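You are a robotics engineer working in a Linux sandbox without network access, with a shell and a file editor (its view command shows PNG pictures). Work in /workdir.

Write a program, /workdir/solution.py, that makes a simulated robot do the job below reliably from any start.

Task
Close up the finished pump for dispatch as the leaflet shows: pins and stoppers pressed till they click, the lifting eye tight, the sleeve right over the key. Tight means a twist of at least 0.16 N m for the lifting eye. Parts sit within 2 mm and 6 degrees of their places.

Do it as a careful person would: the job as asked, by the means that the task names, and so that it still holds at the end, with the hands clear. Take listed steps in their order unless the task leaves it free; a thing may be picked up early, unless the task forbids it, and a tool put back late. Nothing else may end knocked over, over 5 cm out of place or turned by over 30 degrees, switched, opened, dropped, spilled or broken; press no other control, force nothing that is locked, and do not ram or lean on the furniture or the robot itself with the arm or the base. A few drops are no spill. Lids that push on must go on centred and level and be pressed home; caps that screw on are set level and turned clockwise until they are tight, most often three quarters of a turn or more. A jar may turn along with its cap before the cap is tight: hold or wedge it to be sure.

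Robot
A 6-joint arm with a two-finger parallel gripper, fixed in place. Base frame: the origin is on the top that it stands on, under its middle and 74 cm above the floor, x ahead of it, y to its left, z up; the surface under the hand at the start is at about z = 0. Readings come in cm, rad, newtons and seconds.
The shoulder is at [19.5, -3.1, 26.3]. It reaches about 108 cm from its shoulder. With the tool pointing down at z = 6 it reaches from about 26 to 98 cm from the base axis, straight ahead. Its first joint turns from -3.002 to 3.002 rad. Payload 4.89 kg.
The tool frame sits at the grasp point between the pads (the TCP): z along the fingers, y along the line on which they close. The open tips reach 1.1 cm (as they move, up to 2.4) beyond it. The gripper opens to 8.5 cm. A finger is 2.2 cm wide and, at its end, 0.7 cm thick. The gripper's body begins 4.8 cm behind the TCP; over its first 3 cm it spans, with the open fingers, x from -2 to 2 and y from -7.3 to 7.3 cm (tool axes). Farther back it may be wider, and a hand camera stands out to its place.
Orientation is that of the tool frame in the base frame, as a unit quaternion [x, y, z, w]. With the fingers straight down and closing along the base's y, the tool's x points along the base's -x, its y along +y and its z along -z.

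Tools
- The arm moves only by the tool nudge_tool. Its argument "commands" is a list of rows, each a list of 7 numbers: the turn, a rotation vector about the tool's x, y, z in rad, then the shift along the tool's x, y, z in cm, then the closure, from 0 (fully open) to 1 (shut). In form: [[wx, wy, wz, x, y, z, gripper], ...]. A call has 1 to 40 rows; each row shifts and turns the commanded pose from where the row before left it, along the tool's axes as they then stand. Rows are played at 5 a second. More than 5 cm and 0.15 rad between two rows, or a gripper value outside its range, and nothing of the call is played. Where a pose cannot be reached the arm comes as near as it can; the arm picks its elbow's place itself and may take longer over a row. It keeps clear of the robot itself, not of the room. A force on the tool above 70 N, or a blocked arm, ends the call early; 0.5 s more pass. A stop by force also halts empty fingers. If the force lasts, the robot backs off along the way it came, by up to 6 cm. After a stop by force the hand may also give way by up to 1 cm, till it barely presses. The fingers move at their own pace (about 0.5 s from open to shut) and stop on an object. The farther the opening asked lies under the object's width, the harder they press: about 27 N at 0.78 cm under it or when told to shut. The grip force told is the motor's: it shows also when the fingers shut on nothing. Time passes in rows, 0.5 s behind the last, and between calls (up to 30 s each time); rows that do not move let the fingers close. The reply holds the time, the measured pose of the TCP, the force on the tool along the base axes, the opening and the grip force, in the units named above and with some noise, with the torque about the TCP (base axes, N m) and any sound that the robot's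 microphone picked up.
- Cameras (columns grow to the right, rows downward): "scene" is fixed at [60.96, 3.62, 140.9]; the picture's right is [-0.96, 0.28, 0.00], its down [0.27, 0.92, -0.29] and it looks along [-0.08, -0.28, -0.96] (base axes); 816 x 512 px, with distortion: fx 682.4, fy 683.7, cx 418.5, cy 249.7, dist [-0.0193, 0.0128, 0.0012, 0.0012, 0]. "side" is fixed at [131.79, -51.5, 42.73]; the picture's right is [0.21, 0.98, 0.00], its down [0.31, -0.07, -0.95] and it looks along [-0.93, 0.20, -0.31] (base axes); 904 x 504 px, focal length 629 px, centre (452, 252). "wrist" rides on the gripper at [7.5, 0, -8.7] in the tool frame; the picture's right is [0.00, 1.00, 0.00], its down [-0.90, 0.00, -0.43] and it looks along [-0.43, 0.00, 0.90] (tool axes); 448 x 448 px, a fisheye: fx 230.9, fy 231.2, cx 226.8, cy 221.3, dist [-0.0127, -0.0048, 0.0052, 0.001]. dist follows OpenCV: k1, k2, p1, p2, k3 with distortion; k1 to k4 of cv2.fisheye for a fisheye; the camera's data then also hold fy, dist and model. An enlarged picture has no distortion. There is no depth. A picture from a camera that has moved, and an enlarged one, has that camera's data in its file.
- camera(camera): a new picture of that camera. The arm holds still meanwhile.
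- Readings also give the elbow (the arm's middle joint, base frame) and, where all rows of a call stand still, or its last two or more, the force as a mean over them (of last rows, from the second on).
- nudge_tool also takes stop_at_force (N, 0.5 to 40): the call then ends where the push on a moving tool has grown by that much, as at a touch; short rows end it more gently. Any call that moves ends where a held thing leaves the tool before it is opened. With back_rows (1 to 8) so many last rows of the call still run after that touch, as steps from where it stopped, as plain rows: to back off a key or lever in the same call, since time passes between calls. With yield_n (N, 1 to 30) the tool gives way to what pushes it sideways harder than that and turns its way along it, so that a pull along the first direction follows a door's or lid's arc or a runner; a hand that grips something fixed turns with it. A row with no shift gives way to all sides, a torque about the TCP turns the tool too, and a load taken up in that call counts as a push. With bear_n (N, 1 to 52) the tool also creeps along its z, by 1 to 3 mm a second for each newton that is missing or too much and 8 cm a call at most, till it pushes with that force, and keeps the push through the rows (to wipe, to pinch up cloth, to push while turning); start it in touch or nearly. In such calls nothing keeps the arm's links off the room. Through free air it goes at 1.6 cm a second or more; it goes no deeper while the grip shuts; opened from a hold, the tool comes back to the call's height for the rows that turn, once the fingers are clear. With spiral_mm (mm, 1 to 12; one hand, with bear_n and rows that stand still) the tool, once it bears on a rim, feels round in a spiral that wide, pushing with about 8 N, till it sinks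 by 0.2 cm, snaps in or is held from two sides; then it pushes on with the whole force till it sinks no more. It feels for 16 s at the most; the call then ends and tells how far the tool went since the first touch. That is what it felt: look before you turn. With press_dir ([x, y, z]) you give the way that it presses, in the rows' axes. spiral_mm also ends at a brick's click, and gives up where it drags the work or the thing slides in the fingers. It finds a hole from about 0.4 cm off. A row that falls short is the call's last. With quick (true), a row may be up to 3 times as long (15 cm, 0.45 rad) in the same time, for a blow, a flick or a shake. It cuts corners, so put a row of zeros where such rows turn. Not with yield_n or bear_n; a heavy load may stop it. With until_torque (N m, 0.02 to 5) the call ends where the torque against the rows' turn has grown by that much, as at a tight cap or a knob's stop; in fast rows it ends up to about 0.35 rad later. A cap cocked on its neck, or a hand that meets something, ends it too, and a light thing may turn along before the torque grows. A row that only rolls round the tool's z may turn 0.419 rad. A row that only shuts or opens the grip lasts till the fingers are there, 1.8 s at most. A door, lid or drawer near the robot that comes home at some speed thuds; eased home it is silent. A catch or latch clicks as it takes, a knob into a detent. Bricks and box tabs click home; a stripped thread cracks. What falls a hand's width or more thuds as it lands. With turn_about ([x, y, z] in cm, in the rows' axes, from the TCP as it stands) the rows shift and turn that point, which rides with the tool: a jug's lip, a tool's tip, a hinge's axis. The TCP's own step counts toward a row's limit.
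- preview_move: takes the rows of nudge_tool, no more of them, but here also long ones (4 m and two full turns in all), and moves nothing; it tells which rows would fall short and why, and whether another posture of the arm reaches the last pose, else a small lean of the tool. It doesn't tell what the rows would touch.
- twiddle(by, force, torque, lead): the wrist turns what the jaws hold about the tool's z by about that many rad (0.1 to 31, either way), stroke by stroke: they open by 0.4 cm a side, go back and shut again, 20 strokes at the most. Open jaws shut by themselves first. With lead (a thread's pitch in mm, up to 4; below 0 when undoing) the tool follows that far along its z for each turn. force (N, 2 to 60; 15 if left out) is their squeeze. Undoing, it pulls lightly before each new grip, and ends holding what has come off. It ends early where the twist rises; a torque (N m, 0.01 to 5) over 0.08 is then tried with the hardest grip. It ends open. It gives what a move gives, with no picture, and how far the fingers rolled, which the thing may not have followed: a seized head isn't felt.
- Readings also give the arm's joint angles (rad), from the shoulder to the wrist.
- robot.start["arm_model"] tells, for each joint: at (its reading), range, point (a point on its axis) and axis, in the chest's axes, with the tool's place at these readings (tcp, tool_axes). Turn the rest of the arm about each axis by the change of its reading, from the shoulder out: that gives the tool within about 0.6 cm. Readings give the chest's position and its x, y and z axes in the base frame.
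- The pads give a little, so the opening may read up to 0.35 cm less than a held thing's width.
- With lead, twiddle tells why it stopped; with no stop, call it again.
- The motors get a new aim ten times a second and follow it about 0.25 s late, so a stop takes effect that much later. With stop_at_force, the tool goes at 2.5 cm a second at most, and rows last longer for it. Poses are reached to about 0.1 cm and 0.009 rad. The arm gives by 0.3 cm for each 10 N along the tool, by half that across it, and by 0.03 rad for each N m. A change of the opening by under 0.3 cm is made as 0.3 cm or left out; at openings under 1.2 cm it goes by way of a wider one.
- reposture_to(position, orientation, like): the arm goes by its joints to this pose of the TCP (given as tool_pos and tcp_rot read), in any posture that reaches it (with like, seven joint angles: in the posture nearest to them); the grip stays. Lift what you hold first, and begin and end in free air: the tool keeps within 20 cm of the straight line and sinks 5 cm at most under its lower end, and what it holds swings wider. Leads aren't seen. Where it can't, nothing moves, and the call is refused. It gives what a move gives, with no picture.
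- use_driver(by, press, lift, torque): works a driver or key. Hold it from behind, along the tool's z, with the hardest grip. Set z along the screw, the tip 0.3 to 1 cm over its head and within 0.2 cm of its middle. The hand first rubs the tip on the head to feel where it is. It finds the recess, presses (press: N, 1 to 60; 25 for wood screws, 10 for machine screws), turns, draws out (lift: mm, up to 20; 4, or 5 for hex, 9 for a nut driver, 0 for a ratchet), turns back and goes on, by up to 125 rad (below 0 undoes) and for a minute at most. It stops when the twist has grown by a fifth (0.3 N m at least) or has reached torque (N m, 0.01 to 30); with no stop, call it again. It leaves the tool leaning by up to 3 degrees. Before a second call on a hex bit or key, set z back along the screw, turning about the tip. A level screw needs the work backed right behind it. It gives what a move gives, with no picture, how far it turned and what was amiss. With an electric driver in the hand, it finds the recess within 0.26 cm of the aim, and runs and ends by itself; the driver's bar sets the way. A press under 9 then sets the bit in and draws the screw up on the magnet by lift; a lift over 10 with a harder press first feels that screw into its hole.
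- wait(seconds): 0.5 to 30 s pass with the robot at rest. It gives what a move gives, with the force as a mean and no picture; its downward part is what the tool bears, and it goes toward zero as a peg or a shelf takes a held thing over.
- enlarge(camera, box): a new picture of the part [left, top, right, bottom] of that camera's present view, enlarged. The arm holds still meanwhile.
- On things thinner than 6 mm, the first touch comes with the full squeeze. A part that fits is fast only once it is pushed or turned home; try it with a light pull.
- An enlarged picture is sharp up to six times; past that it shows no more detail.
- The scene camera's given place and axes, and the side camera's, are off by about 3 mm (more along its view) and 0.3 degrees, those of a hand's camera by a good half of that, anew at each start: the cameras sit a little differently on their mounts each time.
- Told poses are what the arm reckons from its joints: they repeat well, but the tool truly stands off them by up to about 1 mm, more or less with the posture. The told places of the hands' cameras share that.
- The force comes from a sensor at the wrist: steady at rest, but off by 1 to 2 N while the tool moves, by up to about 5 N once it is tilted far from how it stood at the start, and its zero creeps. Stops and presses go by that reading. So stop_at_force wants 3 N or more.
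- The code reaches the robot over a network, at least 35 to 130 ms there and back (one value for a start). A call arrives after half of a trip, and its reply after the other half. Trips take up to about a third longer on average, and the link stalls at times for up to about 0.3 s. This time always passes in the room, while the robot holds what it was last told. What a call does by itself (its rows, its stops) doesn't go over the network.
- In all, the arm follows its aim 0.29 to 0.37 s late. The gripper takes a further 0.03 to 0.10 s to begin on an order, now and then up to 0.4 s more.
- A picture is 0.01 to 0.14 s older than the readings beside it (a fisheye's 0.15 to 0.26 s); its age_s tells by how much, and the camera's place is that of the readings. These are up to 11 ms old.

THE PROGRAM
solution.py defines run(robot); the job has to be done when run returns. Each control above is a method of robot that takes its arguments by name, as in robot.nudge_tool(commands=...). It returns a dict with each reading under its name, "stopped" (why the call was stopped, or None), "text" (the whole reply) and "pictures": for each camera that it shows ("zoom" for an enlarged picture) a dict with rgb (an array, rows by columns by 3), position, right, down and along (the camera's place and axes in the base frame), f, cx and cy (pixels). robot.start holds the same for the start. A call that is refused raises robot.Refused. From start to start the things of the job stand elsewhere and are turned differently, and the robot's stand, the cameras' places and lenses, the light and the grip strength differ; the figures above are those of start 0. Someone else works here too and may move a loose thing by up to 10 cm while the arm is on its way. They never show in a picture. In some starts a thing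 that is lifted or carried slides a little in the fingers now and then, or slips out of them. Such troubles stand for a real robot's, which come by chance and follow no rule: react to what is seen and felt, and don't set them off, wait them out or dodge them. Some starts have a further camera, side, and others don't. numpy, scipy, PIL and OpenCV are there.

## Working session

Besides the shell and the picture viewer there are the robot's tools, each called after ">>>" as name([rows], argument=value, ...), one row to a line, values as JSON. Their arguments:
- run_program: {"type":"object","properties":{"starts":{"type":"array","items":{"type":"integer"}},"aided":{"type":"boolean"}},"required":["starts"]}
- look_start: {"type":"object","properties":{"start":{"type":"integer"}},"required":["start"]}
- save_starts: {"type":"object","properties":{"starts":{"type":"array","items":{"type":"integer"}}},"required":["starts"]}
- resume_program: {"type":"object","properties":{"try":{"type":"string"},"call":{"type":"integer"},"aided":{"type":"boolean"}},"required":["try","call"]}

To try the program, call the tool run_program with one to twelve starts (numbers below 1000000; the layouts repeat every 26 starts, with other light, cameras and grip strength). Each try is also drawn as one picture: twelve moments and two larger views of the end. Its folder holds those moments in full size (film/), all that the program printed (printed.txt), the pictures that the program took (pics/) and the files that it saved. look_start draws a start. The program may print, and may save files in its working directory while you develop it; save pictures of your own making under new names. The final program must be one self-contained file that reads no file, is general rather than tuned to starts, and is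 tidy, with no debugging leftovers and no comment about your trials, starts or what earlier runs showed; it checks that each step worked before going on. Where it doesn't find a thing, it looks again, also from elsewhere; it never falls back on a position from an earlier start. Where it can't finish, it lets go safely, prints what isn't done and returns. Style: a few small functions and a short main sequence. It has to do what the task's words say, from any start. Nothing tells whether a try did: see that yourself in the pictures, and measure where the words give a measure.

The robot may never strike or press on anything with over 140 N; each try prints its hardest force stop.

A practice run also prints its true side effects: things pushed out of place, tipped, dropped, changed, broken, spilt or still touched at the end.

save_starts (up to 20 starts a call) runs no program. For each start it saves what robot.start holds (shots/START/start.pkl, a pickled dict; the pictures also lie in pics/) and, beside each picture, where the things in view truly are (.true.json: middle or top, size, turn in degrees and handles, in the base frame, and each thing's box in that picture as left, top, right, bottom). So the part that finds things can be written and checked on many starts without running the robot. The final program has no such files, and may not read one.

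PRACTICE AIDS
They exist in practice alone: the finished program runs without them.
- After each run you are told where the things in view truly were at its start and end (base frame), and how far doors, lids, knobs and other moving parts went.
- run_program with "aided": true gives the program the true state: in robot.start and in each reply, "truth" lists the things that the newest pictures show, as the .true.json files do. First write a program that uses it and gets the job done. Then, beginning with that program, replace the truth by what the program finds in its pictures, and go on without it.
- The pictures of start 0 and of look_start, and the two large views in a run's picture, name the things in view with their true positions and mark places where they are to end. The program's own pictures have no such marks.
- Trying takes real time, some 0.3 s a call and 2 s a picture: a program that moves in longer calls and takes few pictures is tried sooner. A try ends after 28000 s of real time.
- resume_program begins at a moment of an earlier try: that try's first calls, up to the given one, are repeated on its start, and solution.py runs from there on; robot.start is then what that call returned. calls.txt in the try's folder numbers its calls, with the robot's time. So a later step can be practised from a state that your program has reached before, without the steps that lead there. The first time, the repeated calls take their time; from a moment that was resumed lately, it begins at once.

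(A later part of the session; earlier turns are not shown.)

```bash
cd /workdir && cat src/h_find.py
```

```text
# ---------------------------------------------------------------- finding things

WANTED = ['rest', 'rack', *(seat.name for seat in SEATS)]
WORK_AREA = 55                    # how far from the pump things are looked for


@dataclass
class Bench:
    """What is known to stand on the bench."""
    pump: Thing
    fixed: list = field(default_factory=list)
    loose: list = field(default_factory=list)
    fitted: list = field(default_factory=list)        # parts in their seats, in the pump's frame
    ground: list = field(default_factory=list)        # places where the bench has borne something
    hints: list = field(default_factory=list)         # (match, thing) that the scene camera left in doubt
    mistakes: list = field(default_factory=list)      # places where the scene camera is not to be trusted

    def assembly(self):
        return [self.pump, *(part.at(self.pump.pose @ part.pose) for part in self.fitted)]

    def things(self, but=None):
        return [STAND, *self.assembly(), *self.fixed, *(t for t in self.loose if t is not but)]

    def lacking(self):
        names = [thing.name for thing in self.loose + self.fitted]
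        return [name for name in KINDS if names.count(name) < WANTED.count(name)]

    def inset(self, places):
        """How far within the proven part of the bench each place lies."""
        hull = cv2.convexHull(np.float32([*self.ground, *(thing.centre[:2] for thing in [self.pump, *self.fixed])]))
        return np.array([cv2.pointPolygonTest(hull, (x, y), True) for x, y, _ in places])

    def is_free(self, place):
        """Whether a part at this place is neither one already known, nor a seat's look-alike."""
        parts = [thing for thing in self.loose if KINDS[thing.name].holds]
        return (all(norm(part.centre - place) > min(2.5, 0.7 * part.shape.radius) for part in parts)
                and all(norm(self.part_at(seat).centre - place) > 0.7 for seat in SEATS))

    def part_at(self, seat):
        """The seat's part, as it would sit there."""
        return Thing(seat.name, SHAPES[seat.name], self.pump.pose @ seat.pose)

    def perched(self, name):
        """Parts of this name, as they would stand on their holders."""
        return [Thing(name, SHAPES[name], holder.pose @ pose(place))
                for holder in self.loose for on, place in KINDS[name].perches if holder.name == on]

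    def add(self, thing):
        self.loose.append(thing)
        if not is_on_pump(thing):
            self.ground.append(thing.centre[:2])


def bearing(place):
    return math.atan2(place[1] - SHOULDER[1], place[0] - SHOULDER[0])


def stand_by(arm, angle, things):
    """Takes the hand high up, toward this bearing."""
    arm.travel(links(np.array([[np.clip(angle, -1.8, 1.8), 0, 1.5, 1.5, PI / 2, 0]]))[0][0], things)


def find_pump(arm):
    shape, ahead = SHAPES['pump'], bearing(arm.pose[:3, 3])
    for swing in (0, 1, -1):
        if swing:
            stand_by(arm, ahead + swing, [STAND])
        picture = arm.scene_picture()
        for spot in spots(picture, shape, detailed, TOP)[:25]:
            guesses = [Thing('pump', shape, pose(spot * (1, 1, 0)) @ spin) for spin in spins(90)]
            score, pump = best_of(guesses, picture, 9)
            if score > 0.45:
                return pump
    raise Setback('the pump is not in sight')


def viewpoints(place, back, things, tilts=(0, 0.4, -0.4, 0.8)):
    """Tool poses that point at the place from so far back, and the cost of each."""
    tools = np.array([pose(place) @ spins(12) @ pose(turn=(PI + tilt) * Y) @ pose(-back * Z) for tilt in tilts])
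    tools = tools.reshape(-1, 4, 4)
    costs = crowding(tools, hand_balls(8.5), things) + crowding(raised(tools, -3), hand_balls(8.5), things)
    return tools, costs + sight_cost(tools, place, things) + 2 + 2 * tools[:, 2, 2]


def go_and_look(arm, place, back, things, tilts=(0, 0.4, -0.4, 0.8), earlier=()):
    """Points the hand at the place, from another side than in the earlier pictures, if it can."""
    tools, costs = viewpoints(place, back, things, tilts)
    costs += 0.03 * norm(tools - arm.pose, axis=(1, 2))
    for picture in earlier:
        apart = unit((tools @ HAND_CAMERA)[:, :3, 3] - place) - unit(picture.eye - place)
        costs += 3 * np.exp(-(norm(apart, axis=1) / 0.5) ** 2)
    for best in np.argsort(costs)[:min(3, np.isfinite(costs).sum())]:
        with suppress(Setback):
            arm.travel(tools[best], things)
            return True
    return False


def reconcile(rough, sightings):
    """The pump's pose, and the camera's error on its mount, that explain these (picture, pump) best."""
    slack = np.array([1, 1, 0.05, 0.001, 0.001, 0.03, 0.2, 0.2, 0.2, 0.004, 0.004, 0.004])
    points = np.array([(x, y, TOP) for x in range(-8, 16, 2) for y in (-4, 0, 4)])

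    def poses(amounts):
        shift, turn, camera_shift, camera_turn = np.split(amounts * slack, 4)
        return rough.pose @ pose(shift, turn), pose(camera_shift, camera_turn)

    def misses(amounts):
        (pump_pose, mount), rows = poses(amounts), [amounts]
        for picture, pump in sightings:
            seen = apply(pump.pose, points)
            drawn = apply(picture.pose @ inv(picture.pose @ mount) @ pump_pose, points)
            miss = (picture.project(drawn) - picture.project(seen))[picture.shows(seen)]
            rows.append(miss.ravel() / picture.pixels_per_cm(seen.mean(0)) / (0.02 * len(miss) ** 0.5))
        return np.concatenate(rows)

    return poses(least_squares(misses, np.zeros(12)).x)


def calibrate(arm, bench):
    """Looks at the pump from several sides, which tells its pose and how both cameras sit."""
    pictures, sightings, rough, arm.mount_error = [], [], bench.pump, pose()
    for x, back, tilts in ((2, 20, [0]), (SMALL_PORT, 9, [0]), (LARGE_PORT, 9, [0]), (SMALL_PORT, 10, [0.5, -0.5]),
                           (LARGE_PORT, 10, [0.5, -0.5]), (BOSS, 8, [0])):
        place = apply(rough.pose, np.array([(x, 0, TOP)]))[0]
        if go_and_look(arm, place, back, bench.things(), tilts, pictures):
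            pictures.append(arm.hand_picture(place, 0.45 * back + 4))
            pump = best_of([rough], pictures[-1], 2.5)[1]
            score, pump = refined(pump, pictures[-1], pose(place), [0.3, 0.3, 0.3, 0.005, 0.005, 0.02], 0.4)
            sightings += [(pictures[-1], pump)] if score > 0.4 else []
    if len(sightings) < 3:
        raise Setback('the pump is not where the scene camera shows it')
    pump_pose, arm.mount_error = reconcile(rough, sightings)
    bench.pump, arm.scene_error = rough.at(pump_pose), pump_pose @ inv(rough.pose) @ arm.scene_error


def find_leaflet(pump, picture):
    """The leaflet, which stands alongside the pump: (match, thing)."""
    guesses = [Thing('leaflet', SHAPES['leaflet'], pump.pose @ side @ pose((x, y, 0), turn * Z))
               for side in spins(2) for x in (-12, -4, 4, 12) for y in (18, 26, 34, 42)
               for turn in np.linspace(-0.48, 0.48, 17)]
    return best_of(guesses, picture, 5.5)


def find_bins(pump, picture):
    """Boxes round the tall blue things."""
    ticks = np.arange(-90, 90)
    cells = np.stack(np.meshgrid(ticks, ticks, [0]), -1)[:, :, 0]
    ground = apply(pump.pose, cells)
    blue = blue_areas(picture) * ~blue_islet(picture, picture.scale())
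    tall = np.min([cv2.remap(blue, picture.project(ground + z * Z).astype(np.float32), None,
                             cv2.INTER_NEAREST, borderMode=cv2.BORDER_REPLICATE) for z in (1, 10)], 0)
    tall *= picture.shows(ground + Z, 0) & (distances([pump, STAND], ground + Z, 4) > 3)
    for x, y, wide, deep, area in cv2.connectedComponentsWithStats(tall)[2][1:]:
        if area > 10:
            shape = Shape(1, plain=[Block(wide / 2 + 1, deep / 2 + 1, 1, 0, 14)])
            yield Thing('bin', shape, pump.pose @ pose(cells[y, x] + (wide / 2, deep / 2, 0)))


def turned(thing, angle):
    return thing.at(pose(thing.centre, angle * Z) @ pose(-thing.centre) @ thing.pose)


def turned_about(thing):
    """The thing, turned on the spot in each way that looks different."""
    fold = KINDS[thing.name].fold if abs(thing.pose[2, 2]) > 0.99 else 1
    count = 2 * math.ceil(thing.shape.radius / thing.shape.grain)
    return [turned(thing, 2 * PI * i / count) for i in range(1 if fold == ROUND else count // fold)]


def on_holders(name, picture, bench):
    """How well a thing of this name fits each of its perches: (match, thing)."""
    return [best_of(turned_about(thing), picture, 0.4, bench.things()) for thing in bench.perched(name)]


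def on_bench(name, picture, bench):
    """Where things of this name seem to lie on the bench: (match, thing)."""
    kind, shape, known = KINDS[name], SHAPES[name], bench.things()
    places = spots(picture, shape, kind.cue, 1)
    places = places[~picture.hidden(places * (1, 1, 0.2), known)]
    lying = [Thing(name, shape, pose(place * (1, 1, 0)) @ resting(name, kind.rests[0])) for place in places
             if norm(place - bench.pump.centre) < WORK_AREA and bench.is_free(place)]
    return [best_of(turned_about(thing), picture, 0.7 * shape.radius, known) for thing in lying]


def refit(rough, picture, screens):
    """The thing, slid and turned any way round on its support to fit the picture: (match, thing)."""
    thing = best_of(turned_about(rough), picture, min(2, rough.shape.radius), screens)[1]
    return surest(best_of([way], picture, 0, screens) for way in (thing, turned(thing, PI)))


def confirm(rough, arm, bench):
    """Adds the thing to the bench if a closer picture bears it out; returns whether it did."""
    known, sure = bench.things(), KINDS[rough.name].sure
    score, thing = refit(rough, arm.scene_picture(rough.centre, rough.shape.radius + 1.5), known)
    points = apply(thing.pose, thing.shape.skin)
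    stands_clear = distances(known, points[points[:, 2] < 0.4], 1).min(initial=1) > 0.5       # no mere corner
    is_trusted = stands_clear and all(norm(thing.centre - place) > 1 for place in bench.mistakes)
    note('confirm', thing.name, score, thing.centre, is_trusted, thing=thing)  #DEV
    if score > sure and is_trusted and bench.is_free(thing.centre):
        bench.add(thing)
    elif score > 0.5 * sure:
        bench.hints.append((score - 0.2 * (not is_trusted), thing))
    return thing in bench.loose


def scene_views(arm, bench):
    """Ever more of the scene camera's pictures, each with the way in which it is searched."""
    yield arm.scene_picture(), on_bench
    for holder in [thing for thing in bench.loose if not KINDS[thing.name].holds]:
        yield arm.scene_picture(holder.centre, holder.shape.radius + 1), on_holders
    for place in sorted(grid(WORK_AREA, 24), key=lambda place: abs(place) @ (1, 3, 0)):
        yield arm.scene_picture(apply(bench.pump.pose, place[None])[0], 20), on_bench


def scan(arm, bench, side):
    """Finds the things that are lacking, if they lie in their usual way and in the scene camera's sight."""
    if bench.lacking():
        stand_by(arm, bearing(bench.pump.centre) + side, bench.things())
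    views, tried = scene_views(arm, bench), []
    while bench.lacking() and (view := next(views, None)):
        picture, sightings = view
        for name in bench.lacking():
            fits = sightings(name, picture, bench) if SHAPES[name].grain * picture.scale() > 0.6 else []
            for rough in distinct(fit for fit in fits if fit[0] > 0.65 * KINDS[name].sure):
                is_new = all(norm(rough.centre - thing.centre) > 0.5 for thing in tried if thing.name == name)
                if is_new and name in bench.lacking() and bench.is_free(rough.centre):
                    confirm(rough, arm, bench)
                    tried.append(rough)


def two_views(arm, place, radius, things):
    """Close pictures of what is within radius of the place, from two sides."""
    pictures = []
    for _ in range(2):
        go_and_look(arm, place, 6 + radius, things, earlier=pictures)
        pictures.append(arm.hand_picture(place, radius + 2.5))
    return pictures


def unsupported(thing, others):
    """By how much the thing would be sunk in the bench or in another, or float over all that could bear it."""
    points = apply(thing.pose, thing.shape.corners)
    lowest, solids = points[:, 2].min(), [other for other in others if other.name != 'rack']
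    return max(0, -lowest - 0.2, -distances(solids, points, 0).min() - 0.3,
               min(lowest, distances(others, points, 2).min()) - 0.3)


def fit_freely(name, place, pictures, known):
    """The thing near the place in these two pictures, tipped in any way: (match, thing)."""
    shape, fits = SHAPES[name], []
    blur, slack = shape.radius / 14, [0.3, 0.3, 0.3, 0.15, 0.15, 0.15]
    offsets = grid(shape.radius, 2 * blur)
    depths = np.outer(np.arange(-2, 3, blur), unit(pictures[0].eye - place))

    def rough(way):
        first, thing = placed(Thing(name, shape, pose(place) @ way), pictures[0], offsets, blur)
        second, thing = placed(thing, pictures[1], depths, blur)
        return first + second, thing

    for tip in np.radians(np.arange(0, KINDS[name].tip + 1, 15)):
        for _, thing in sorted(map(rough, attitudes(name, tip)), key=lambda fit: -fit[0])[:5]:
            thing.pose = align([thing], pictures, pose(thing.centre), slack, 3 * blur, known) @ thing.pose
            score, thing = agreed(thing, pictures, pose(thing.centre), slack, blur, known)
            fits.append((score - unsupported(thing, known), thing))
    note('rank', np.argmax([f[0] for f in fits]))  #DEV
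    return surest(fits)


def fit_anyhow(name, place, pictures, bench):
    """The thing near the place, on its holder or on the bench unless it is plainly tipped: (match, thing)."""
    known = bench.things()
    score, tipped = fit_freely(name, place, pictures, known)
    plain = [thing for thing in bench.perched(name) if norm(thing.centre - tipped.centre) < 1]
    plain += [tipped.at(pose(tipped.centre * (1, 1, 0)) @ resting(name, turn)) for turn in KINDS[name].rests]
    plain = [refit(thing, picture, known)[1] for thing in plain for picture in pictures]
    fits = [agreed(thing, pictures, pose(thing.centre), [0.3, 0.3, 0.05, 0, 0, 0.15], 0.3, known) for thing in plain]
    note('free', score, tipped.centre, 'plain', np.array([f[0] for f in fits]))  #DEV
    return surest([(score - 0.1, tipped), *fits])


def inspect(arm, bench, guesses):
    """Looks closely at these guesses in turn, and adds the lacking things that are really there."""
    for guess in guesses:
        if guess.name in bench.lacking() and bench.is_free(guess.centre):
            pictures = two_views(arm, guess.centre, 1.5 * guess.shape.radius, bench.things())
            score, thing = fit_anyhow(guess.name, guess.centre, pictures, bench)
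            for back, p in ((2, pictures[0]), (0, pictures[1])): note('locate', guess.name, score, thing.centre, thing.pose[:3, 2], thing=thing, lead=guess.centre, camera=p.pose, back=back, screens=p.screens[0].pose, w=arm.opening)  #DEV
            if score > KINDS[guess.name].sure and bench.is_free(thing.centre):
                bench.add(thing)


def locate(arm, bench, name, place):
    """Looks down with the hand's camera for a lacking thing that lies within some 12 cm of the place."""
    kind, shape, known = KINDS[name], SHAPES[name], bench.things()
    if name not in bench.lacking() or not go_and_look(arm, place, 18, known, (0, 0.4, 0.8)):
        return
    picture = arm.hand_picture(place, 12)
    ends = picture.place_of(picture.project(spots(picture, shape, kind.cue, place[2])), 0)
    hits = [first_hit(picture.eye, end, known) for end in ends]
    guesses = [Thing(name, shape, pose(hit) @ resting(name, kind.rests[0])) for hit in hits]
    guesses += [thing for thing in bench.perched(name) if picture.shows(thing.centre)]
    fits = [best_of(turned_about(guess), picture, shape.radius) for guess in guesses]
    fits = [(score - 0.02 * norm(thing.centre - place), thing) for score, thing in fits
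            if score > 0.2 and bench.is_free(thing.centre)]
    note('leads', name, place, len(guesses), [(round(s, 2), *t.centre.round()) for s, t in sorted(fits, key=lambda f: -f[0])[:1]], wide=picture.pose, bench=vars(bench))  #DEV
    inspect(arm, bench, distinct(fits)[:3])


def hunt(arm, bench, near):
    """Looks for what is lacking: with the scene camera, then closely at its hints, then from near outward."""
    for side in (1.3, -1.3):
        scan(arm, bench, side)
    hints, bench.hints = [hint for hint in bench.hints if hint[1].name in bench.lacking()], []
    inspect(arm, bench, distinct(hint for hint in hints if bench.is_free(hint[1].centre))[:8])
    places = apply(bench.pump.pose, grid(WORK_AREA, 15))
    for place in sorted(places[bench.inset(places) > -10], key=lambda place: norm(place - near)):
        for name in bench.lacking():
            locate(arm, bench, name, place)


def review(arm, bench, name, place):
    """Keeps what still lies as it did, and looks for the rest: first for this part, near this place."""
    stand_by(arm, bearing(bench.pump.centre) + 1.3, bench.things())
    earlier, bench.loose = bench.loose, []
    inspect(arm, bench, [thing for thing in earlier if not confirm(thing, arm, bench)])
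    locate(arm, bench, name, place)
    hunt(arm, bench, place)


def find_mouth(arm, bench, sleeve):
    """Looks at one end of the sleeve, to make sure which is the open one."""
    tools, costs = viewpoints(sleeve.centre, 10, bench.things())
    facing = unit((tools @ HAND_CAMERA)[:, :3, 3] - sleeve.centre) @ sleeve.pose[:3, 2]
    best = np.argmin(costs - 8 * abs(facing).clip(0, 0.7))
    if costs[best] == np.inf:
        return
    arm.travel(tools[best], bench.things())
    picture, others = arm.hand_picture(sleeve.centre, 5.5), bench.things(but=sleeve)
    end_for_end = pose(2 * sleeve.shape.centre, PI * Y)
    open_toward = sleeve.at(sleeve.pose @ end_for_end) if facing[best] > 0 else sleeve
    score, open_toward = best_of([open_toward], picture, 0.6, others)
    note('mouth', score, match(Thing('mouth', MOUTH, open_toward.pose), picture, others), facing[best], thing=open_toward, tool=arm.pose, w=arm.opening)  #DEV
    if score < 0.8 * KINDS['sleeve'].sure:
        raise Setback('the sleeve is not where it was')
    is_open = match(Thing('mouth', MOUTH, open_toward.pose), picture, others) > 0.6
    sleeve.pose = open_toward.pose if is_open else open_toward.pose @ end_for_end


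def take_stock(arm):
    """Learns where everything stands."""
    bench = Bench(find_pump(arm))
    sighted = []
    for side in (1.3, -1.3):
        stand_by(arm, bearing(bench.pump.centre) + side, bench.things())
        picture = arm.scene_picture()
        sighted.append((*find_leaflet(bench.pump, picture), picture))
        if sighted[-1][0] > 0.4:
            break
    score, leaflet, picture = surest(sighted)
    note('leaflet', score, leaflet.pose[:3, 3], thing=leaflet)  #DEV
    bench.fixed = [leaflet, *find_bins(bench.pump, picture)]
    calibrate(arm, bench)
    for thing in bench.fixed:
        thing.pose = arm.scene_error @ thing.pose
    note('pump', bench.pump.pose[:3, 3], arm.mount_error[:3, 3], pump=bench.pump, mount=arm.mount_error, scene=arm.scene_error)  #DEV
    hunt(arm, bench, bench.pump.centre)
    return bench
```

```bash
cd /workdir && cat src/d_body.py src/e_arm.py
```

```text
# ---------------------------------------------------------------- the robot's body

SHOULDER = np.array([6.0, 0.0, 26.3])
UPPER_ARM, FOREARM, SIDESTEP, WRIST, HAND = 42.5, 39.2, 13.4, 10.0, 24.2
JOINT_RANGE = np.array([[-2.9, -1.6, 0.16, -1.1, 0.35, -3.0], [2.9, 1.9, 2.76, 4.7, 2.79, 3.0]])
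BRUSH = 0.35                      # how far a finger may nudge a neighbour aside, if it must
HAND_CAMERA = frame(Y, unit(np.array([-0.43, 0, 0.903])), (7.5, 0, -8.7))
STAND = Thing('stand', Shape(1, plain=[Block(14.5, 17.7, 0, 6, 10.7, pose((0.75, -4.5, 0))),
                                       rod(11.5, 0, 10), rod(3, 10, 120, at=pose((-10, -16.5, 0)))]),
              pose())


def links(angles):
    """For rows of joint angles: tool poses, the arm's left, and its elbow, knuckle and wrist."""
    q = angles.T[:, :, None]
    out = np.cos(q[0]) * X + np.sin(q[0]) * Y
    left = np.cross(Z, out)

    def lean(angle):
        return np.sin(angle) * out + np.cos(angle) * Z

    elbow = SHOULDER + UPPER_ARM * lean(q[1])
    knuckle = elbow + FOREARM * lean(q[1] + q[2])
    pitch = q[1] + q[2] - q[3]
    ahead = lean(pitch + PI / 2)
    wrist = knuckle + SIDESTEP * left + WRIST * ahead
    z = np.cos(q[4]) * left - np.sin(q[4]) * lean(pitch)
    x = -np.cos(q[5]) * ahead - np.sin(q[5]) * np.cross(z, ahead)
    tool = np.tile(np.eye(4), (len(z), 1, 1))
    tool[:, :3] = np.stack([x, np.cross(z, x), z, wrist + HAND * z], 2)
    return tool, left, elbow, knuckle, wrist


@np.errstate(invalid='ignore')
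def joints(tool):
    """Joint angles for tool poses, in the posture with the elbow up; NaN where out of reach."""
    tool = np.reshape(tool, (-1, 4, 4))
    x, z = tool[:, :3, 0], tool[:, :3, 2]
    wrist = tool[:, :3, 3] - HAND * z - SHOULDER
    base = np.arctan2(wrist[:, 1], wrist[:, 0]) - np.arcsin(SIDESTEP / norm(wrist[:, :2], axis=1))
    out = np.outer(np.cos(base), X) + np.outer(np.sin(base), Y)
    pitch = np.arctan2(-(z * out).sum(1), -z[:, 2])
    ahead = np.cos(pitch)[:, None] * out - np.outer(np.sin(pitch), Z)
    knuckle = wrist - WRIST * ahead
    far, high = (knuckle * out).sum(1), knuckle[:, 2]
    elbow = np.arccos((far ** 2 + high ** 2 - UPPER_ARM ** 2 - FOREARM ** 2) / (2 * UPPER_ARM * FOREARM))
    shoulder = np.arctan2(far, high) - np.angle(UPPER_ARM + FOREARM * np.exp(1j * elbow))
    sway = np.arccos((z * np.cross(Z, out)).sum(1))
    roll = np.arctan2(-(x * np.cross(z, ahead)).sum(1), -(x * ahead).sum(1))
    return np.column_stack([base, shoulder, elbow, shoulder + elbow - pitch, sway, roll])


def tip_reach(opening):
    """How far the fingertips reach beyond the tool point."""
    return 1.1 + 5.71 * (math.sqrt(1 - (opening / 11.42 - 0.1028) ** 2) - 0.7668)


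def hand_balls(opening, held=None):
    """Balls (x, y, z, radius) that cover the hand, and what it holds, in the tool's frame."""
    tip, shut, inner = tip_reach(max(opening - 1, 0)), 1 - opening / 8.5, opening / 2
    knuckle = np.array([6.2 - 0.7 * shut ** 2, 2.35 * shut - 8.75])
    finger = [(x * (0.8 if y > 1 else 1.1), inner + y, tip - back, 0) for x in (-1, -0.33, 0.33, 1)
              for y, back in ((0, 0), (0.7, 0), (1.35, 0.4), (0, 1), (0.6, 0.8), (1.35, 1.3), (0, 2), (1.35, 2.3))]
    finger += [(x, *yz, 1.0) for x in (-0.6, 0.6)
               for yz in np.linspace((inner + 2.5, tip - 5.1), knuckle, 4)]
    finger += [(x, *yz, 0.9) for x in (-1.2, 1.2)
               for yz in np.linspace((inner + 0.8, tip - 4.4), (1.5, -7.7), 3)]
    finger += [(0, 2, -6.8, 2.2), (-4.2, 0.5, -8.6, 1.9), (-4.2, 0.5, -11, 1.9)]
    body = [(8.2, 0, -9.5, 2.4), (5.5, 0, -11, 2), *((0, 0, -back, 4.4) for back in range(11, 29, 3))]
    load = [(*point, 0.2) for point in apply(held.pose, held.shape.skin)] if held else []
    return np.array([*finger, *(np.array(finger) * (1, -1, 1, 1)), *body, *load])


def fingers(tool, opening):
    """The two fingers and the palm as a thing that hides what is behind it."""
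    tip = tip_reach(opening)
    blocks = [Block(half_x, thick, 0, -12, tip - back, pose(side * (opening / 2 + thick) * Y))
              for half_x, thick, back in ((1.2, 0.7, -0.05), (2, 1.6, 3.5)) for side in (-1, 1)]
    return Thing('fingers', Shape(1, plain=[*blocks, Block(2, 7.3, 0, -20, -4.8)]), tool)


def rod_distances(points, start, end):
    """From points (pose, ball, 3) to one line for each pose."""
    way, offsets = (end - start)[:, None], points - np.reshape(start, (-1, 1, 3))
    share = ((offsets * way).sum(2) / (way ** 2).sum(2)).clip(0, 1)
    return norm(offsets - share[..., None] * way, axis=2)


def gaps(angles, hand, things):
    """For each row of joint angles, each ball's gap to the things, to the bench and to the arm."""
    tool, left, elbow, knuckle, wrist = links(angles)
    bend, side = knuckle + SIDESTEP * left, 13.8 * left
    outer = np.concatenate([np.linspace(knuckle - left, bend + left, 5, axis=1),
                            np.linspace(bend, wrist, 3, axis=1)[:, 1:]], 1)
    inner = np.concatenate([np.linspace(elbow, knuckle, 9, axis=1)[:, :-1],
                            np.linspace(elbow, SHOULDER + 0 * side, 7, axis=1)[:, :-2] + side[:, None]], 1)
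    balls = np.concatenate([apply(tool, hand[:, :3]), outer, inner], 1)
    radii = np.r_[hand[:, 3], [5] * 7, [6] * 13]
    bulky = np.flatnonzero(radii[:-13] > 0.5)
    to_arm = [rod_distances(balls[:, bulky], start, end) - radius for start, end, radius in (
        (SHOULDER - 16 * Z, SHOULDER + 0 * side, 10.5), (SHOULDER, SHOULDER + 1.09 * side, 10.5),
        (SHOULDER + side, elbow + side, 7.5))]
    to_forearm = rod_distances(balls[:, bulky], elbow, knuckle) - 6 + 99 * (bulky >= len(hand))
    housings = 1.8 * (np.arange(len(radii)) >= len(hand))
    return (distances(things, balls, 10) - radii - housings, balls[..., 2] - radii,
            np.min([*to_arm, to_forearm], 0) - radii[bulky])


def crowding(tools, hand, things):
    """For each tool pose, how awkward it is for the arm; infinite where it can't be taken."""
    angles = joints(tools)
    spare = np.minimum(angles - JOINT_RANGE[0], JOINT_RANGE[1] - angles)
    fit = np.flatnonzero((spare > 0).all(1))
    cost = np.full(len(angles), np.inf)
    if len(fit):
        to_things, to_bench, to_arm = gaps(angles[fit], hand, things)
        bulk = np.r_[hand[:, 3].clip(0, 1), np.ones(to_things.shape[1] - len(hand))]
        nearest = np.minimum(to_things, to_bench)
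        clear = (nearest > -BRUSH * (bulk == 0)).all(1) & (to_arm.min(1) > 0)
        cost[fit] = np.where(clear, 0, np.inf) + (
            np.exp(-to_things.clip(0) / 0.35) @ bulk ** 0.5 + np.exp(-to_bench.clip(0) / 0.35) @ bulk
            + 20 * (0.08 - nearest.min(1)).clip(0) + 4 * (1.2 - to_things[:, len(hand):].min(1)).clip(0)
            + 3 * np.exp(-to_arm.min(1).clip(0) / 1.5) + np.exp(-spare[fit] / 0.12).sum(1))
    return cost.reshape(np.shape(tools)[:-2])


# ---------------------------------------------------------------- paths

def raised(tool, up, back=0.0):
    return pose(up * Z) @ tool @ pose(-back * Z)


def sweep(start, end):
    """Joint angles from start to end, about a row of commands apart."""
    tools = links(np.linspace(start, end, 9))[0]
    steps = [max(norm(b[:3, 3] - a[:3, 3]) / 4.4, norm(turn_between(a, b)) / 0.135)
             for a, b in zip(tools, tools[1:])]
    return np.linspace(start, end, math.ceil(8 * max(steps)) + 2)


def stopovers(start, goal):
    """Joint angles through which a path may lead: above and behind its ends, and high up."""
    ends = joints([start, goal])
    between = links(np.linspace(*ends, 5))[0]
    tools = [raised(tool, up, back) for tool in (start, goal)
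             for up, back in ((4, 0), (0, 6), (9, 0), (9, 9), (16, 0), (0, 16), (28, 0))]
    tools += [raised(tool, up) for tool in between[1:4] for up in (7, 14, 24)]
    aloft = [(q[0], shoulder, 1.65 - shoulder, 1.65, PI / 2, q[5])
             for q in np.linspace(*ends, 3) for shoulder in (0.0, 0.3)]
    angles = np.vstack([joints(tools), aloft])
    return np.vstack([ends, angles[((angles > JOINT_RANGE[0]) & (angles < JOINT_RANGE[1])).all(1)]])


def clear_order(nodes, hand, things, needed):
    """The shortest chain of joint angles from the first node to the second that keeps these gaps."""
    lengths = 0.1 + norm((nodes[:, None] - nodes) * (1.3, 1.5, 1, 0.6, 0.6, 0.3), axis=2)
    checked = set()
    while (before := shortest_path(lengths, indices=0, return_predecessors=True)[1])[1] >= 0:
        order = [1]
        while order[0]:
            order.insert(0, before[order[0]])
        unchecked = set(zip(order, order[1:])) - checked
        if not unchecked:
            return nodes[order]
        for a, b in unchecked:
            angles = np.linspace(nodes[a], nodes[b], 2 * len(sweep(nodes[a], nodes[b])))
            if all(gap.min() > least for gap, least in zip(gaps(angles, hand, things), needed)):
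                checked.add((a, b))
            else:
                lengths[a, b] = lengths[b, a] = 0
    return None


def route(start, goal, hand, things):
    """Tool poses that lead from start to goal clear of everything."""
    nodes = stopovers(start, goal)
    if np.isnan(nodes).any():
        raise Setback('a place is out of reach')
    spare = np.column_stack([gap.min(1) for gap in gaps(nodes, hand, things)])
    for wanted in ((1.6, 5, 2), (0.6, 1, 0.5)):       # gaps to things, to the bench and to the arm
        needed = np.minimum(wanted, spare[:2].min(0) - 0.15)
        chain = clear_order(nodes[(spare > needed).all(1)], hand, things, needed)
        if chain is not None:
            return [tool for a, b in zip(chain, chain[1:]) for tool in links(sweep(a, b))[0]]
    raise Setback('there is no clear way')


# ---------------------------------------------------------------- working the robot

GIVE = 0.03                       # how far the arm gives for each newton


class Arm:
    """The robot's controls, with its last readings and the corrections for its cameras."""

    def __init__(self, robot):
        self.robot, self.closure, self.clicked = robot, 0.0, False
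        self.held = self.hold = None                  # a part in the tool's frame, and how it is held
        self.mount_error, self.scene_error = pose(), pose()
        self.note(robot.start)
        self.aim = self.pose                          # the commanded pose

    def note(self, reply):
        self.pose = pose(reply['tool_pos'], Rotation.from_quat(reply['tcp_rot']).as_rotvec())
        self.force, self.torque = np.array(reply.get('mean force', reply['ft_force'])), np.array(reply['torque'])  #DEV
        self.opening, self.squeeze = reply['gripper_width'], reply['gripper_force']
        self.stopped, self.text = reply.get('stopped'), reply.get('text', '')
        self.clicked |= 'snap' in self.text or 'click' in self.text
        for line in self.text.split('\n'):  #DEV
            if line.startswith('heard') and 'snap' not in line or 'left the tool' in line: note('HEARD', line[:90])  #DEV

    def is_holding(self):
        if self.held is None:
            return False
        if not self.hold.soft:
            return abs(self.opening - self.hold.width) < 0.22 + 0.06 * self.hold.width
        for _ in range(3):                            # a ring's push is faint, and may be missed once
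            if 0.35 < self.squeeze < 15:
                return True
            self.send([np.zeros(6)])
        return False

    def send(self, rows, **options):
        commands = [[*map(float, row), self.closure] for row in rows]
        self.note(self.robot.nudge_tool(commands=commands, **options))

    def play(self, tools, step=4.6, **options):
        """Goes through these poses; returns whether it got through them all."""
        rows, here = [], frame(self.aim[:3, 0], self.aim[:3, 2], self.pose[:3, 3])
        for tool in tools:
            turn, shift = turn_between(here, tool), tool[:3, 3] - here[:3, 3]
            count = max(1, math.ceil(max(norm(turn) / 0.145, norm(shift) / step)))
            rows += [[*turn / count, *shift @ (here @ pose(turn=turn * i / count))[:3, :3] / count]
                     for i in range(count)]
            self.aim = here = tool
        for first in range(0, len(rows), 39):
            self.send([*rows[first:first + 39], np.zeros(6)], **options)
            if self.stopped or 'out of reach' in self.text:
                self.aim = self.pose
                return False
        return True

    def move(self, *tools):
        if not self.play(tools):
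            raise Setback(f'the arm was stopped: {self.stopped or "out of reach"}')

    def settle(self, tool):
        """Goes to this pose, and corrects once if it is missed."""
        self.move(tool)
        if norm(tool[:3, 3] - self.pose[:3, 3]) > 0.04:
            self.move(tool)

    def travel(self, goal, things):
        self.move(*route(self.pose, goal, hand_balls(self.opening, self.held), things))

    def feel(self, goal, force, step=0.1):
        """Goes straight on until the push has grown by force; returns how far it is from the goal."""
        way = unit(goal[:3, 3] - self.pose[:3, 3])
        self.play([goal], step, stop_at_force=force)
        return (goal[:3, 3] - self.pose[:3, 3]) @ way

    def bear(self, way, force, rows, **options):
        """Keeps pushing in this direction for so many rows."""
        press_dir = [*map(float, way @ self.pose[:3, :3])]
        self.send(np.zeros((rows, 6)), bear_n=force, press_dir=press_dir, **options)
        self.aim = self.pose

    def grip(self, opening):
        self.closure = float(np.clip(1 - opening / 8.5, 0, 1))
        self.send([np.zeros(6)])

    def enlarge(self, camera, middle, half_height):
        size = np.array(self.robot.start['pictures'][camera]['rgb'].shape[1::-1])
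        half = size / 2 * np.clip(2 * half_height / size[1], 1 / 6, 1)
        middle = np.clip(middle, half, size - half)
        box = [*map(float, middle - half), *map(float, middle + half)]
        shot = self.robot.enlarge(camera=camera, box=box)['pictures']['zoom']
        return shot, frame(shot['right'], shot['along'], shot['position'])

    def scene_picture(self, place=np.zeros(3), reach=1000):
        """A picture from the scene camera of what lies within reach of place."""
        lens = self.robot.start['pictures']['scene']
        whole = Picture(lens, self.scene_error @ frame(lens['right'], lens['along'], lens['position']))
        shot, told = self.enlarge('scene', whole.project(place), reach * whole.pixels_per_cm(place))
        return Picture(shot, self.scene_error @ told)

    def hand_picture(self, place, reach):
        """A picture from the hand's camera of what lies within reach of place."""
        lens = self.robot.start['pictures']['wrist']
        way = apply(inv(self.pose @ HAND_CAMERA), place[None])[0]
        middle = (lens['cx'], lens['cy']) + lens['f'] * unit(way[:2]) * math.acos(unit(way)[2])
        shot, told = self.enlarge('wrist', middle, lens['f'] * min(0.8, math.atan(reach / norm(way))))
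        return Picture(shot, told @ self.mount_error, [fingers(self.pose, self.opening)])
```

```bash
cd /workdir && cat src/f_parts.py src/g_plan.py
```

```text
# ---------------------------------------------------------------- how the parts lie and are handled

@dataclass(eq=False)
class Hold:
    """A way to take a part: the point between the pads and the lines along which they may close."""
    height: float                 # of that point, on the part's z
    axes: list
    width: float
    bite: float                   # how far the pads reach down past that point
    soft: bool = False
    risk: float = 0.0             # a cost for taking it so
    firm: bool = True             # false if it only serves to bring the part within better reach
    under: bool = False           # true if the fingers come from the part's underside
    aside: float = 0.0            # how far off the pads' middle the part lies, to spare a neighbour

    @property
    def wide(self):
        return self.width + (0.5 if self.soft else 0.9)

    @property
    def shut(self):
        return 0.7 * self.width if self.soft else self.width - 0.8

    @property
    def gripped(self):
        """The opening while the part is held."""
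        return self.shut if self.soft else self.width


@dataclass
class Kind:
    cue: callable                 # what gives it away in a picture
    sure: float                   # the least match that counts as a sighting
    rests: list                   # turns in which it can lie on the bench, the handiest first
    fold: int = 1                 # how often it looks the same in a turn about its z
    holds: list = ()
    perches: list = ()            # (holder, place) where it may stand ready
    entry: float = 0.0            # how deep it goes into its seat
    caught: float = 0.0           # within this distance from home it has passed the seat's rim
    rim: float = 0.0              # how high the seat's surroundings stand
    short: tuple = (0, 0)         # how far from home it may be let go: least, most
    push: float = 0.0             # the force with which the fingers set it in
    leans: list = ()              # turns in which it may be let go, to tip over into a handier rest
    tip: float = 180              # degrees by which it can be tipped before its looks repeat


ROUND = 24
UPRIGHT, LYING, UPTURNED = 0 * Y, PI / 2 * Y, PI * Y
ALL_ROUND = list(spins(ROUND)[:, :3, 1])


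def slanted(axes, degrees):
    """These axes, raised and lowered toward the part's z."""
    angle = math.radians(degrees)
    return [math.cos(angle) * axis + side * math.sin(angle) * Z for axis in axes for side in (-1, 1)]


def seal_kind(width, perch):
    holds = [Hold(0.25, ALL_ROUND, width, bite, soft=True, risk=risk) for bite, risk in ((0.55, 0), (0.15, 8))]
    return Kind(DARK, 0.7, [UPRIGHT], ROUND, holds, [('rest', (perch, 0, 1.4))],
                entry=0.5, caught=0.5, rim=0.5, short=(0.5, 1.15), tip=90)


def cover_kind(spigot, lean):
    holds = [Hold(1.4, ALL_ROUND, 2, 0.65), Hold(-0.4, [Y, -Y], spigot, 0.3, firm=False, under=True)]
    return Kind(RED, 0.65, [UPRIGHT, math.radians(lean) * Y, UPTURNED], 2, holds,
                entry=0.8, caught=0.3, push=8, leans=[PI / 3 * Y])


KINDS = {                         # in the order of the search: the eye's ring could pass for a seal
    'rack': Kind(blue_islet, 0.62, [UPRIGHT], tip=0),
    'rest': Kind(blue_islet, 0.45, [UPRIGHT], tip=0),
    'large cover': cover_kind(3.4, 139.4),
    'small cover': cover_kind(2, 128.3),
    'sleeve': Kind(ORANGE, 0.55, [LYING, UPRIGHT], 8,
                   [Hold(3.15, ALL_ROUND[::3], 5, 1), Hold(3.15, [Z, -Z], 6.3, 0.5, firm=False)],
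                   entry=5.9, caught=0.5, push=8),
    'stopper': Kind(YELLOW, 0.55, [UPRIGHT, LYING, UPTURNED], ROUND, [Hold(0.8, ALL_ROUND, 1.96, 0.55)],
                    entry=0.8, caught=0.62, short=(0, 0.45), push=10, leans=[2 * PI / 3 * Y]),
    'eye': Kind(shiny, 0.42, [math.radians(102) * Y], 2,
                [Hold(3.3, [X, -X], 0.88, 1), Hold(2.2, [Y, -Y], 3.8, 0.66),
                 Hold(2.2, slanted([Y, -Y], 25), 3.8, 0.66, firm=False),
                 Hold(-1.4, [Y, -Y], 0.92, 0.9, risk=3, firm=False),
                 Hold(1.4, [Z, -Z, *slanted([Y, -Y], 70)], 5.3, 0.85, risk=6, firm=False)],
                [('rack', (5.7, 0, 2.2))], entry=1.3, caught=1.15, short=(0.8, 1)),
    'large seal': seal_kind(4.8, -5.2),
    'small seal': seal_kind(3.4, 1.2),
    'key': Kind(DARK, 0.55, [UPRIGHT, PI / 2 * X], 2, [Hold(0.65, [Y, -Y], 1, 0.32), Hold(0.65, [X, -X], 4, 0.32)],
                [('rest', (6.2, 0, 1.4))], entry=0.45, caught=0.2, rim=0.3, short=(0, 0.15), push=10,
                leans=[PI / 6 * X], tip=90),
    'pin': Kind(PALE, 0.5, [LYING, UPTURNED], ROUND,
                [Hold(0.65, ALL_ROUND, 1.4, 0.5), Hold(0.9, ALL_ROUND, 1.4, 0.5, risk=1),
                 Hold(0.6, slanted(ALL_ROUND, 22), 1.6, 0.5, risk=1, firm=False),
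                 Hold(-0.2, [Z, -Z, *slanted(ALL_ROUND, 70)], 2.85, 0.5, firm=False)],
                [('rack', (*hole, 2.1)) for hole in RACK_HOLES], entry=1.6, caught=0.95, short=(0, 0.85), push=10,
                leans=[2 * PI / 3 * Y]),
}


def resting(name, turn):
    """The pose of a part that lies on the bench, turned so, with its middle over the origin."""
    shape, turned = SHAPES[name], pose(turn=turn)
    middle = apply(turned, shape.centre[None])[0]
    return pose((-middle[0], -middle[1], -apply(turned, shape.corners)[:, 2].min())) @ turned


def ways_to_lie(name, turns):
    return [resting(name, turn) @ spin for turn in turns for spin in spins(KINDS[name].fold if turn.any() else 1)]


def attitudes(name, tip):
    """Poses about a thing's middle, tipped by this angle, in ways that are some 15 degrees apart."""
    return [swing @ pose(turn=tip * Y) @ spin @ pose(-SHAPES[name].centre)
            for swing in spins(max(1, round(ROUND * math.sin(tip))))
            for spin in spins(ROUND)[:ROUND // KINDS[name].fold]]


def settled(part):
    """The part as it comes to lie when it is let go on the bench, tipping as little as it can."""
    lies = spins(72)[:, None] @ np.array(ways_to_lie(part.name, KINDS[part.name].rests))
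    lies = lies.reshape(-1, 4, 4)
    return part.at(pose(part.centre * (1, 1, 0)) @ lies[norm((lies - part.pose)[:, :3, :3], axis=(1, 2)).argmin()])


@dataclass(eq=False)
class Seat:
    """Where a part belongs, in the pump's frame, and in how many turns about z it fits there."""
    name: str
    pose: np.ndarray
    fold: int


SEATS = [
    Seat('large seal', pose((LARGE_PORT, 0, TOP - 0.5)), ROUND),
    Seat('small seal', pose((SMALL_PORT, 0, TOP - 0.5)), ROUND),
    Seat('large cover', pose((LARGE_PORT, 0, TOP)), 2),
    Seat('small cover', pose((SMALL_PORT, 0, TOP)), 2),
    *(Seat('pin', pose((*hole, TOP + 0.5)), ROUND) for hole in PIN_HOLES),
    *(Seat('stopper', pose((*hole, TOP - 0.1)), ROUND) for hole in STOPPER_HOLES),
    Seat('eye', pose((BOSS, 0, TOP)), ROUND),
    Seat('key', pose((KEYWAY, 0, 7.3)), 2),
    Seat('sleeve', pose((-9.95, 0, 6.2), -PI / 2 * Y), 8),
]


# ---------------------------------------------------------------- choosing grasps

TILTS = np.radians([0, 15, -15, 30, -30, 38, -38, 45, -45, 53, -53, 60, -60])
LEVEL = 0.22                      # how far from level the fingers may close
LOOKOUT = 2.0                     # how far before its seat a part is looked at


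@dataclass
class Plan:
    """How to take a part, and the pose to bring it to."""
    hold: Hold
    grip: np.ndarray              # the tool in the part's frame
    goal: np.ndarray
    cost: float
    seated: bool                  # false if the part is only laid down for a better grasp


def grasps(part, holds):
    """Every (hold, tool pose) that closes level on the part, with the pads just deep enough."""
    off_centre = [(replace(hold, aside=aside, risk=hold.risk + 2), 0.0)
                  for hold in holds for aside in (-0.7, 0.7) if not hold.soft]
    for hold, tilt in [*itertools.product(holds, TILTS), *off_centre]:
        ground = part.pose @ pose(turn=UPTURNED) if hold.under else pose()
        lie = inv(ground) @ part.pose
        point = apply(lie, hold.height * Z[None])[0]
        sin, cos = math.sin(abs(tilt)), math.cos(tilt)
        behind = hold.bite * sin / cos
        before = min(hold.bite * cos / max(sin, 1e-6), 2.2 / cos - behind)
        slopes = abs(np.array(hold.axes) @ part.pose[2, :3])
        for axis in np.array(hold.axes)[slopes < min(LEVEL, slopes.min() + 0.05)]:
            across = unit(lie[:3, :3] @ axis * (1, 1, 0))
            ahead = math.copysign(1, tilt) * np.cross(across, Z)
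            z = sin * ahead - cos * Z
            tip = point + (1.1 * sin - hold.bite) * Z + (1.1 * cos + (behind - before) / 2 + hold.aside) * ahead
            yield hold, ground @ frame(np.cross(across, z), z, tip - tip_reach(hold.width) * z)


def is_on_pump(part):
    return part.centre[2] > 5


def way_out(part):
    """The shift that takes a part clear of where it lies."""
    on_shaft = part.name == 'sleeve' and is_on_pump(part)
    return pose(part.pose[:3, 2] * (KINDS[part.name].entry + LOOKOUT) if on_shaft else 3.5 * Z)


def hover(tools, share=1.0):
    """Tool poses drawn back and up from a part, without bringing a finger nearer to it."""
    back = share * (3 * tools[..., 2, :3] * (1, 0, 1) - 4 * Z)
    result = tools.copy()
    result[..., :3, 3] = apply(tools, back[..., None, :])[..., 0, :]
    return result


def pad_corners(tool, width):
    return apply(tool, np.array([(x, 0, tip_reach(width)) for x in (-1.1, 1.1)]))


def shortfall(name, hold, grip):
    """How far from home the part stands when the pads come down to its seat's rim."""
    kind = KINDS[name]
    return max(kind.short[0], kind.rim + 0.1 - pad_corners(grip, hold.gripped)[:, 2].min())


def sight_cost(tools, place, things):
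    """A cost for each tool pose whose camera can't see the place."""
    eyes = (tools @ HAND_CAMERA)[:, None, :3, 3]
    rays = place + unit(eyes - place) * np.arange(3, 20, 0.8)[:, None]
    return 3.0 * (distances(things, rays, 1).min(1) < 0.9)


def visit_cost(tools, hold, place, things, more=()):
    """The cost of coming to each tool pose with the fingers open, and of leaving it."""
    hand = hand_balls(hold.wide)
    cost = crowding(tools, hand, things) + 0.8 * np.arccos(-tools[:, 2, 2].clip(-1, 1)) ** 2
    for station in (hover(tools), hover(tools, 0.3), raised(tools, 3), *more):
        open_ = np.isfinite(cost)
        cost[open_] += 0.2 * crowding(station[open_], hand, things)
    return cost + sight_cost(hover(tools), place, things)


def scoop_cost(tools, hold, things):
    """A cost for each tool pose in which the closing fingers might catch another part as well."""
    jaws = np.array([(x, y, tip_reach(hold.width) - back) for x in (-1, 0, 1) for back in (0, 0.7)
                     for y in np.linspace(-0.5, 0.5, 7) * hold.wide])
    parts = [thing for thing in things if thing.name in KINDS and KINDS[thing.name].holds]
    return 8 * np.exp(-distances(parts, apply(tools, jaws), 3).min(1).clip(0) / 0.25)


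def ranked_grasps(part, holds, things, shunned=()):
    """The grasps that can be taken as (cost, hold, grip), the cheapest first."""
    ranked = []
    for hold, group in itertools.groupby(grasps(part, holds), lambda grasp: grasp[0]):
        tools = np.array([tool for _, tool in group])
        costs = visit_cost(tools, hold, part.centre, things, [way_out(part) @ tools])
        costs += hold.risk + scoop_cost(tools, hold, things)
        hand = hand_balls(hold.wide)
        costs[(distances([part], apply(tools, hand[:, :3]), 5) < hand[:, 3] - 0.05).any(1)] = np.inf
        if hold.soft:
            costs += 3 * crowding(raised(tools, 0.1), hand_balls(hold.shut), things)
        for bad, turn in itertools.product(shunned, spins(2)):
            costs += 6 * np.exp(-norm(tools - bad @ turn, axis=(1, 2)) / 0.7)
        ranked += [(cost, hold, inv(part.pose) @ tool) for cost, tool in zip(costs, tools) if cost < np.inf]
    return sorted(ranked, key=lambda grasp: grasp[0])


def best_way_in(name, hold, grip, goals, things):
    """Of the part's alike poses in its seat, the cheapest for this grip: (cost, pose)."""
    kind, short = KINDS[name], shortfall(name, hold, grip)
    if short > kind.short[1] + 1e-6:
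        return np.inf, None
    ends, midway, before = (goals @ pose(out * Z) @ grip
                            for out in (short, kind.entry / 2 + 1, kind.entry + LOOKOUT))
    costs = visit_cost(ends, hold, goals[0, :3, 3], things, [midway, before]) + 0.5 * short
    return costs.min(), goals[costs.argmin()]


def direct_plan(part, goals, things, shunned=()):
    """The cheapest way to carry the part straight into its seat, if there is one."""
    best, holds = None, [hold for hold in KINDS[part.name].holds if hold.firm]
    for cost, hold, grip in ranked_grasps(part, holds, things, shunned)[:40]:
        if best and cost >= best.cost - 0.3:
            break
        more, goal = best_way_in(part.name, hold, grip, goals, things)
        if cost + more < (best.cost if best else np.inf):
            best = Plan(hold, grip, goal, cost + more, True)
    return best


def ways_down(lies, hold, grip, spots, things):
    """Ways to lay a held part on the bench in one of these lies, as (cost, pose), the cheapest first."""
    lies = [lie for lie in lies if abs((lie @ grip)[2, 1]) < LEVEL and (lie @ grip)[2, 2] < -0.45]
    ways = []
    for spot, lie in itertools.product(spots, lies):
        drop = max(0, 0.1 - pad_corners(lie @ grip, hold.gripped)[:, 2].min())
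        if drop < 0.7:
            goals = pose(spot) @ spins(12) @ lie
            ways += zip(visit_cost(raised(goals @ grip, drop), hold, spot + Z, things) + 2 * drop, goals)
    return sorted((way for way in ways if way[0] < np.inf), key=lambda way: way[0])


def detour_plan(part, goals, things, spots, shunned=()):
    """A way to lay the part down so that it can go to its seat from there, or at least lies better."""
    kind, makeshift = KINDS[part.name], None
    ranked = ranked_grasps(part, kind.holds, things, shunned)
    for turn in sorted([*kind.rests, *kind.leans], key=lambda turn: norm(turn - kind.rests[0])):
        lies = ways_to_lie(part.name, [turn])
        options = ((cost, hold, grip, ways_down(lies, hold, grip, spots, things)) for cost, hold, grip in ranked)
        for cost, hold, grip, ways in itertools.islice((option for option in options if option[3]), 12):
            outcomes = [(3 + cost + more, lie, settled(part.at(lie))) for more, lie in ways[:24:2]]
            plans = [Plan(hold, grip, lie, price + onward.cost, False) for price, lie, laid in outcomes
                     if (onward := direct_plan(laid, goals, things))]
            if plans:
                return min(plans, key=lambda plan: plan.cost)
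            if makeshift is None:
                price, lie, _ = max(outcomes, key=lambda outcome: len(ranked_grasps(outcome[2], kind.holds, things)))
                makeshift = Plan(hold, grip, lie, 30 + price, False)
    return makeshift
```

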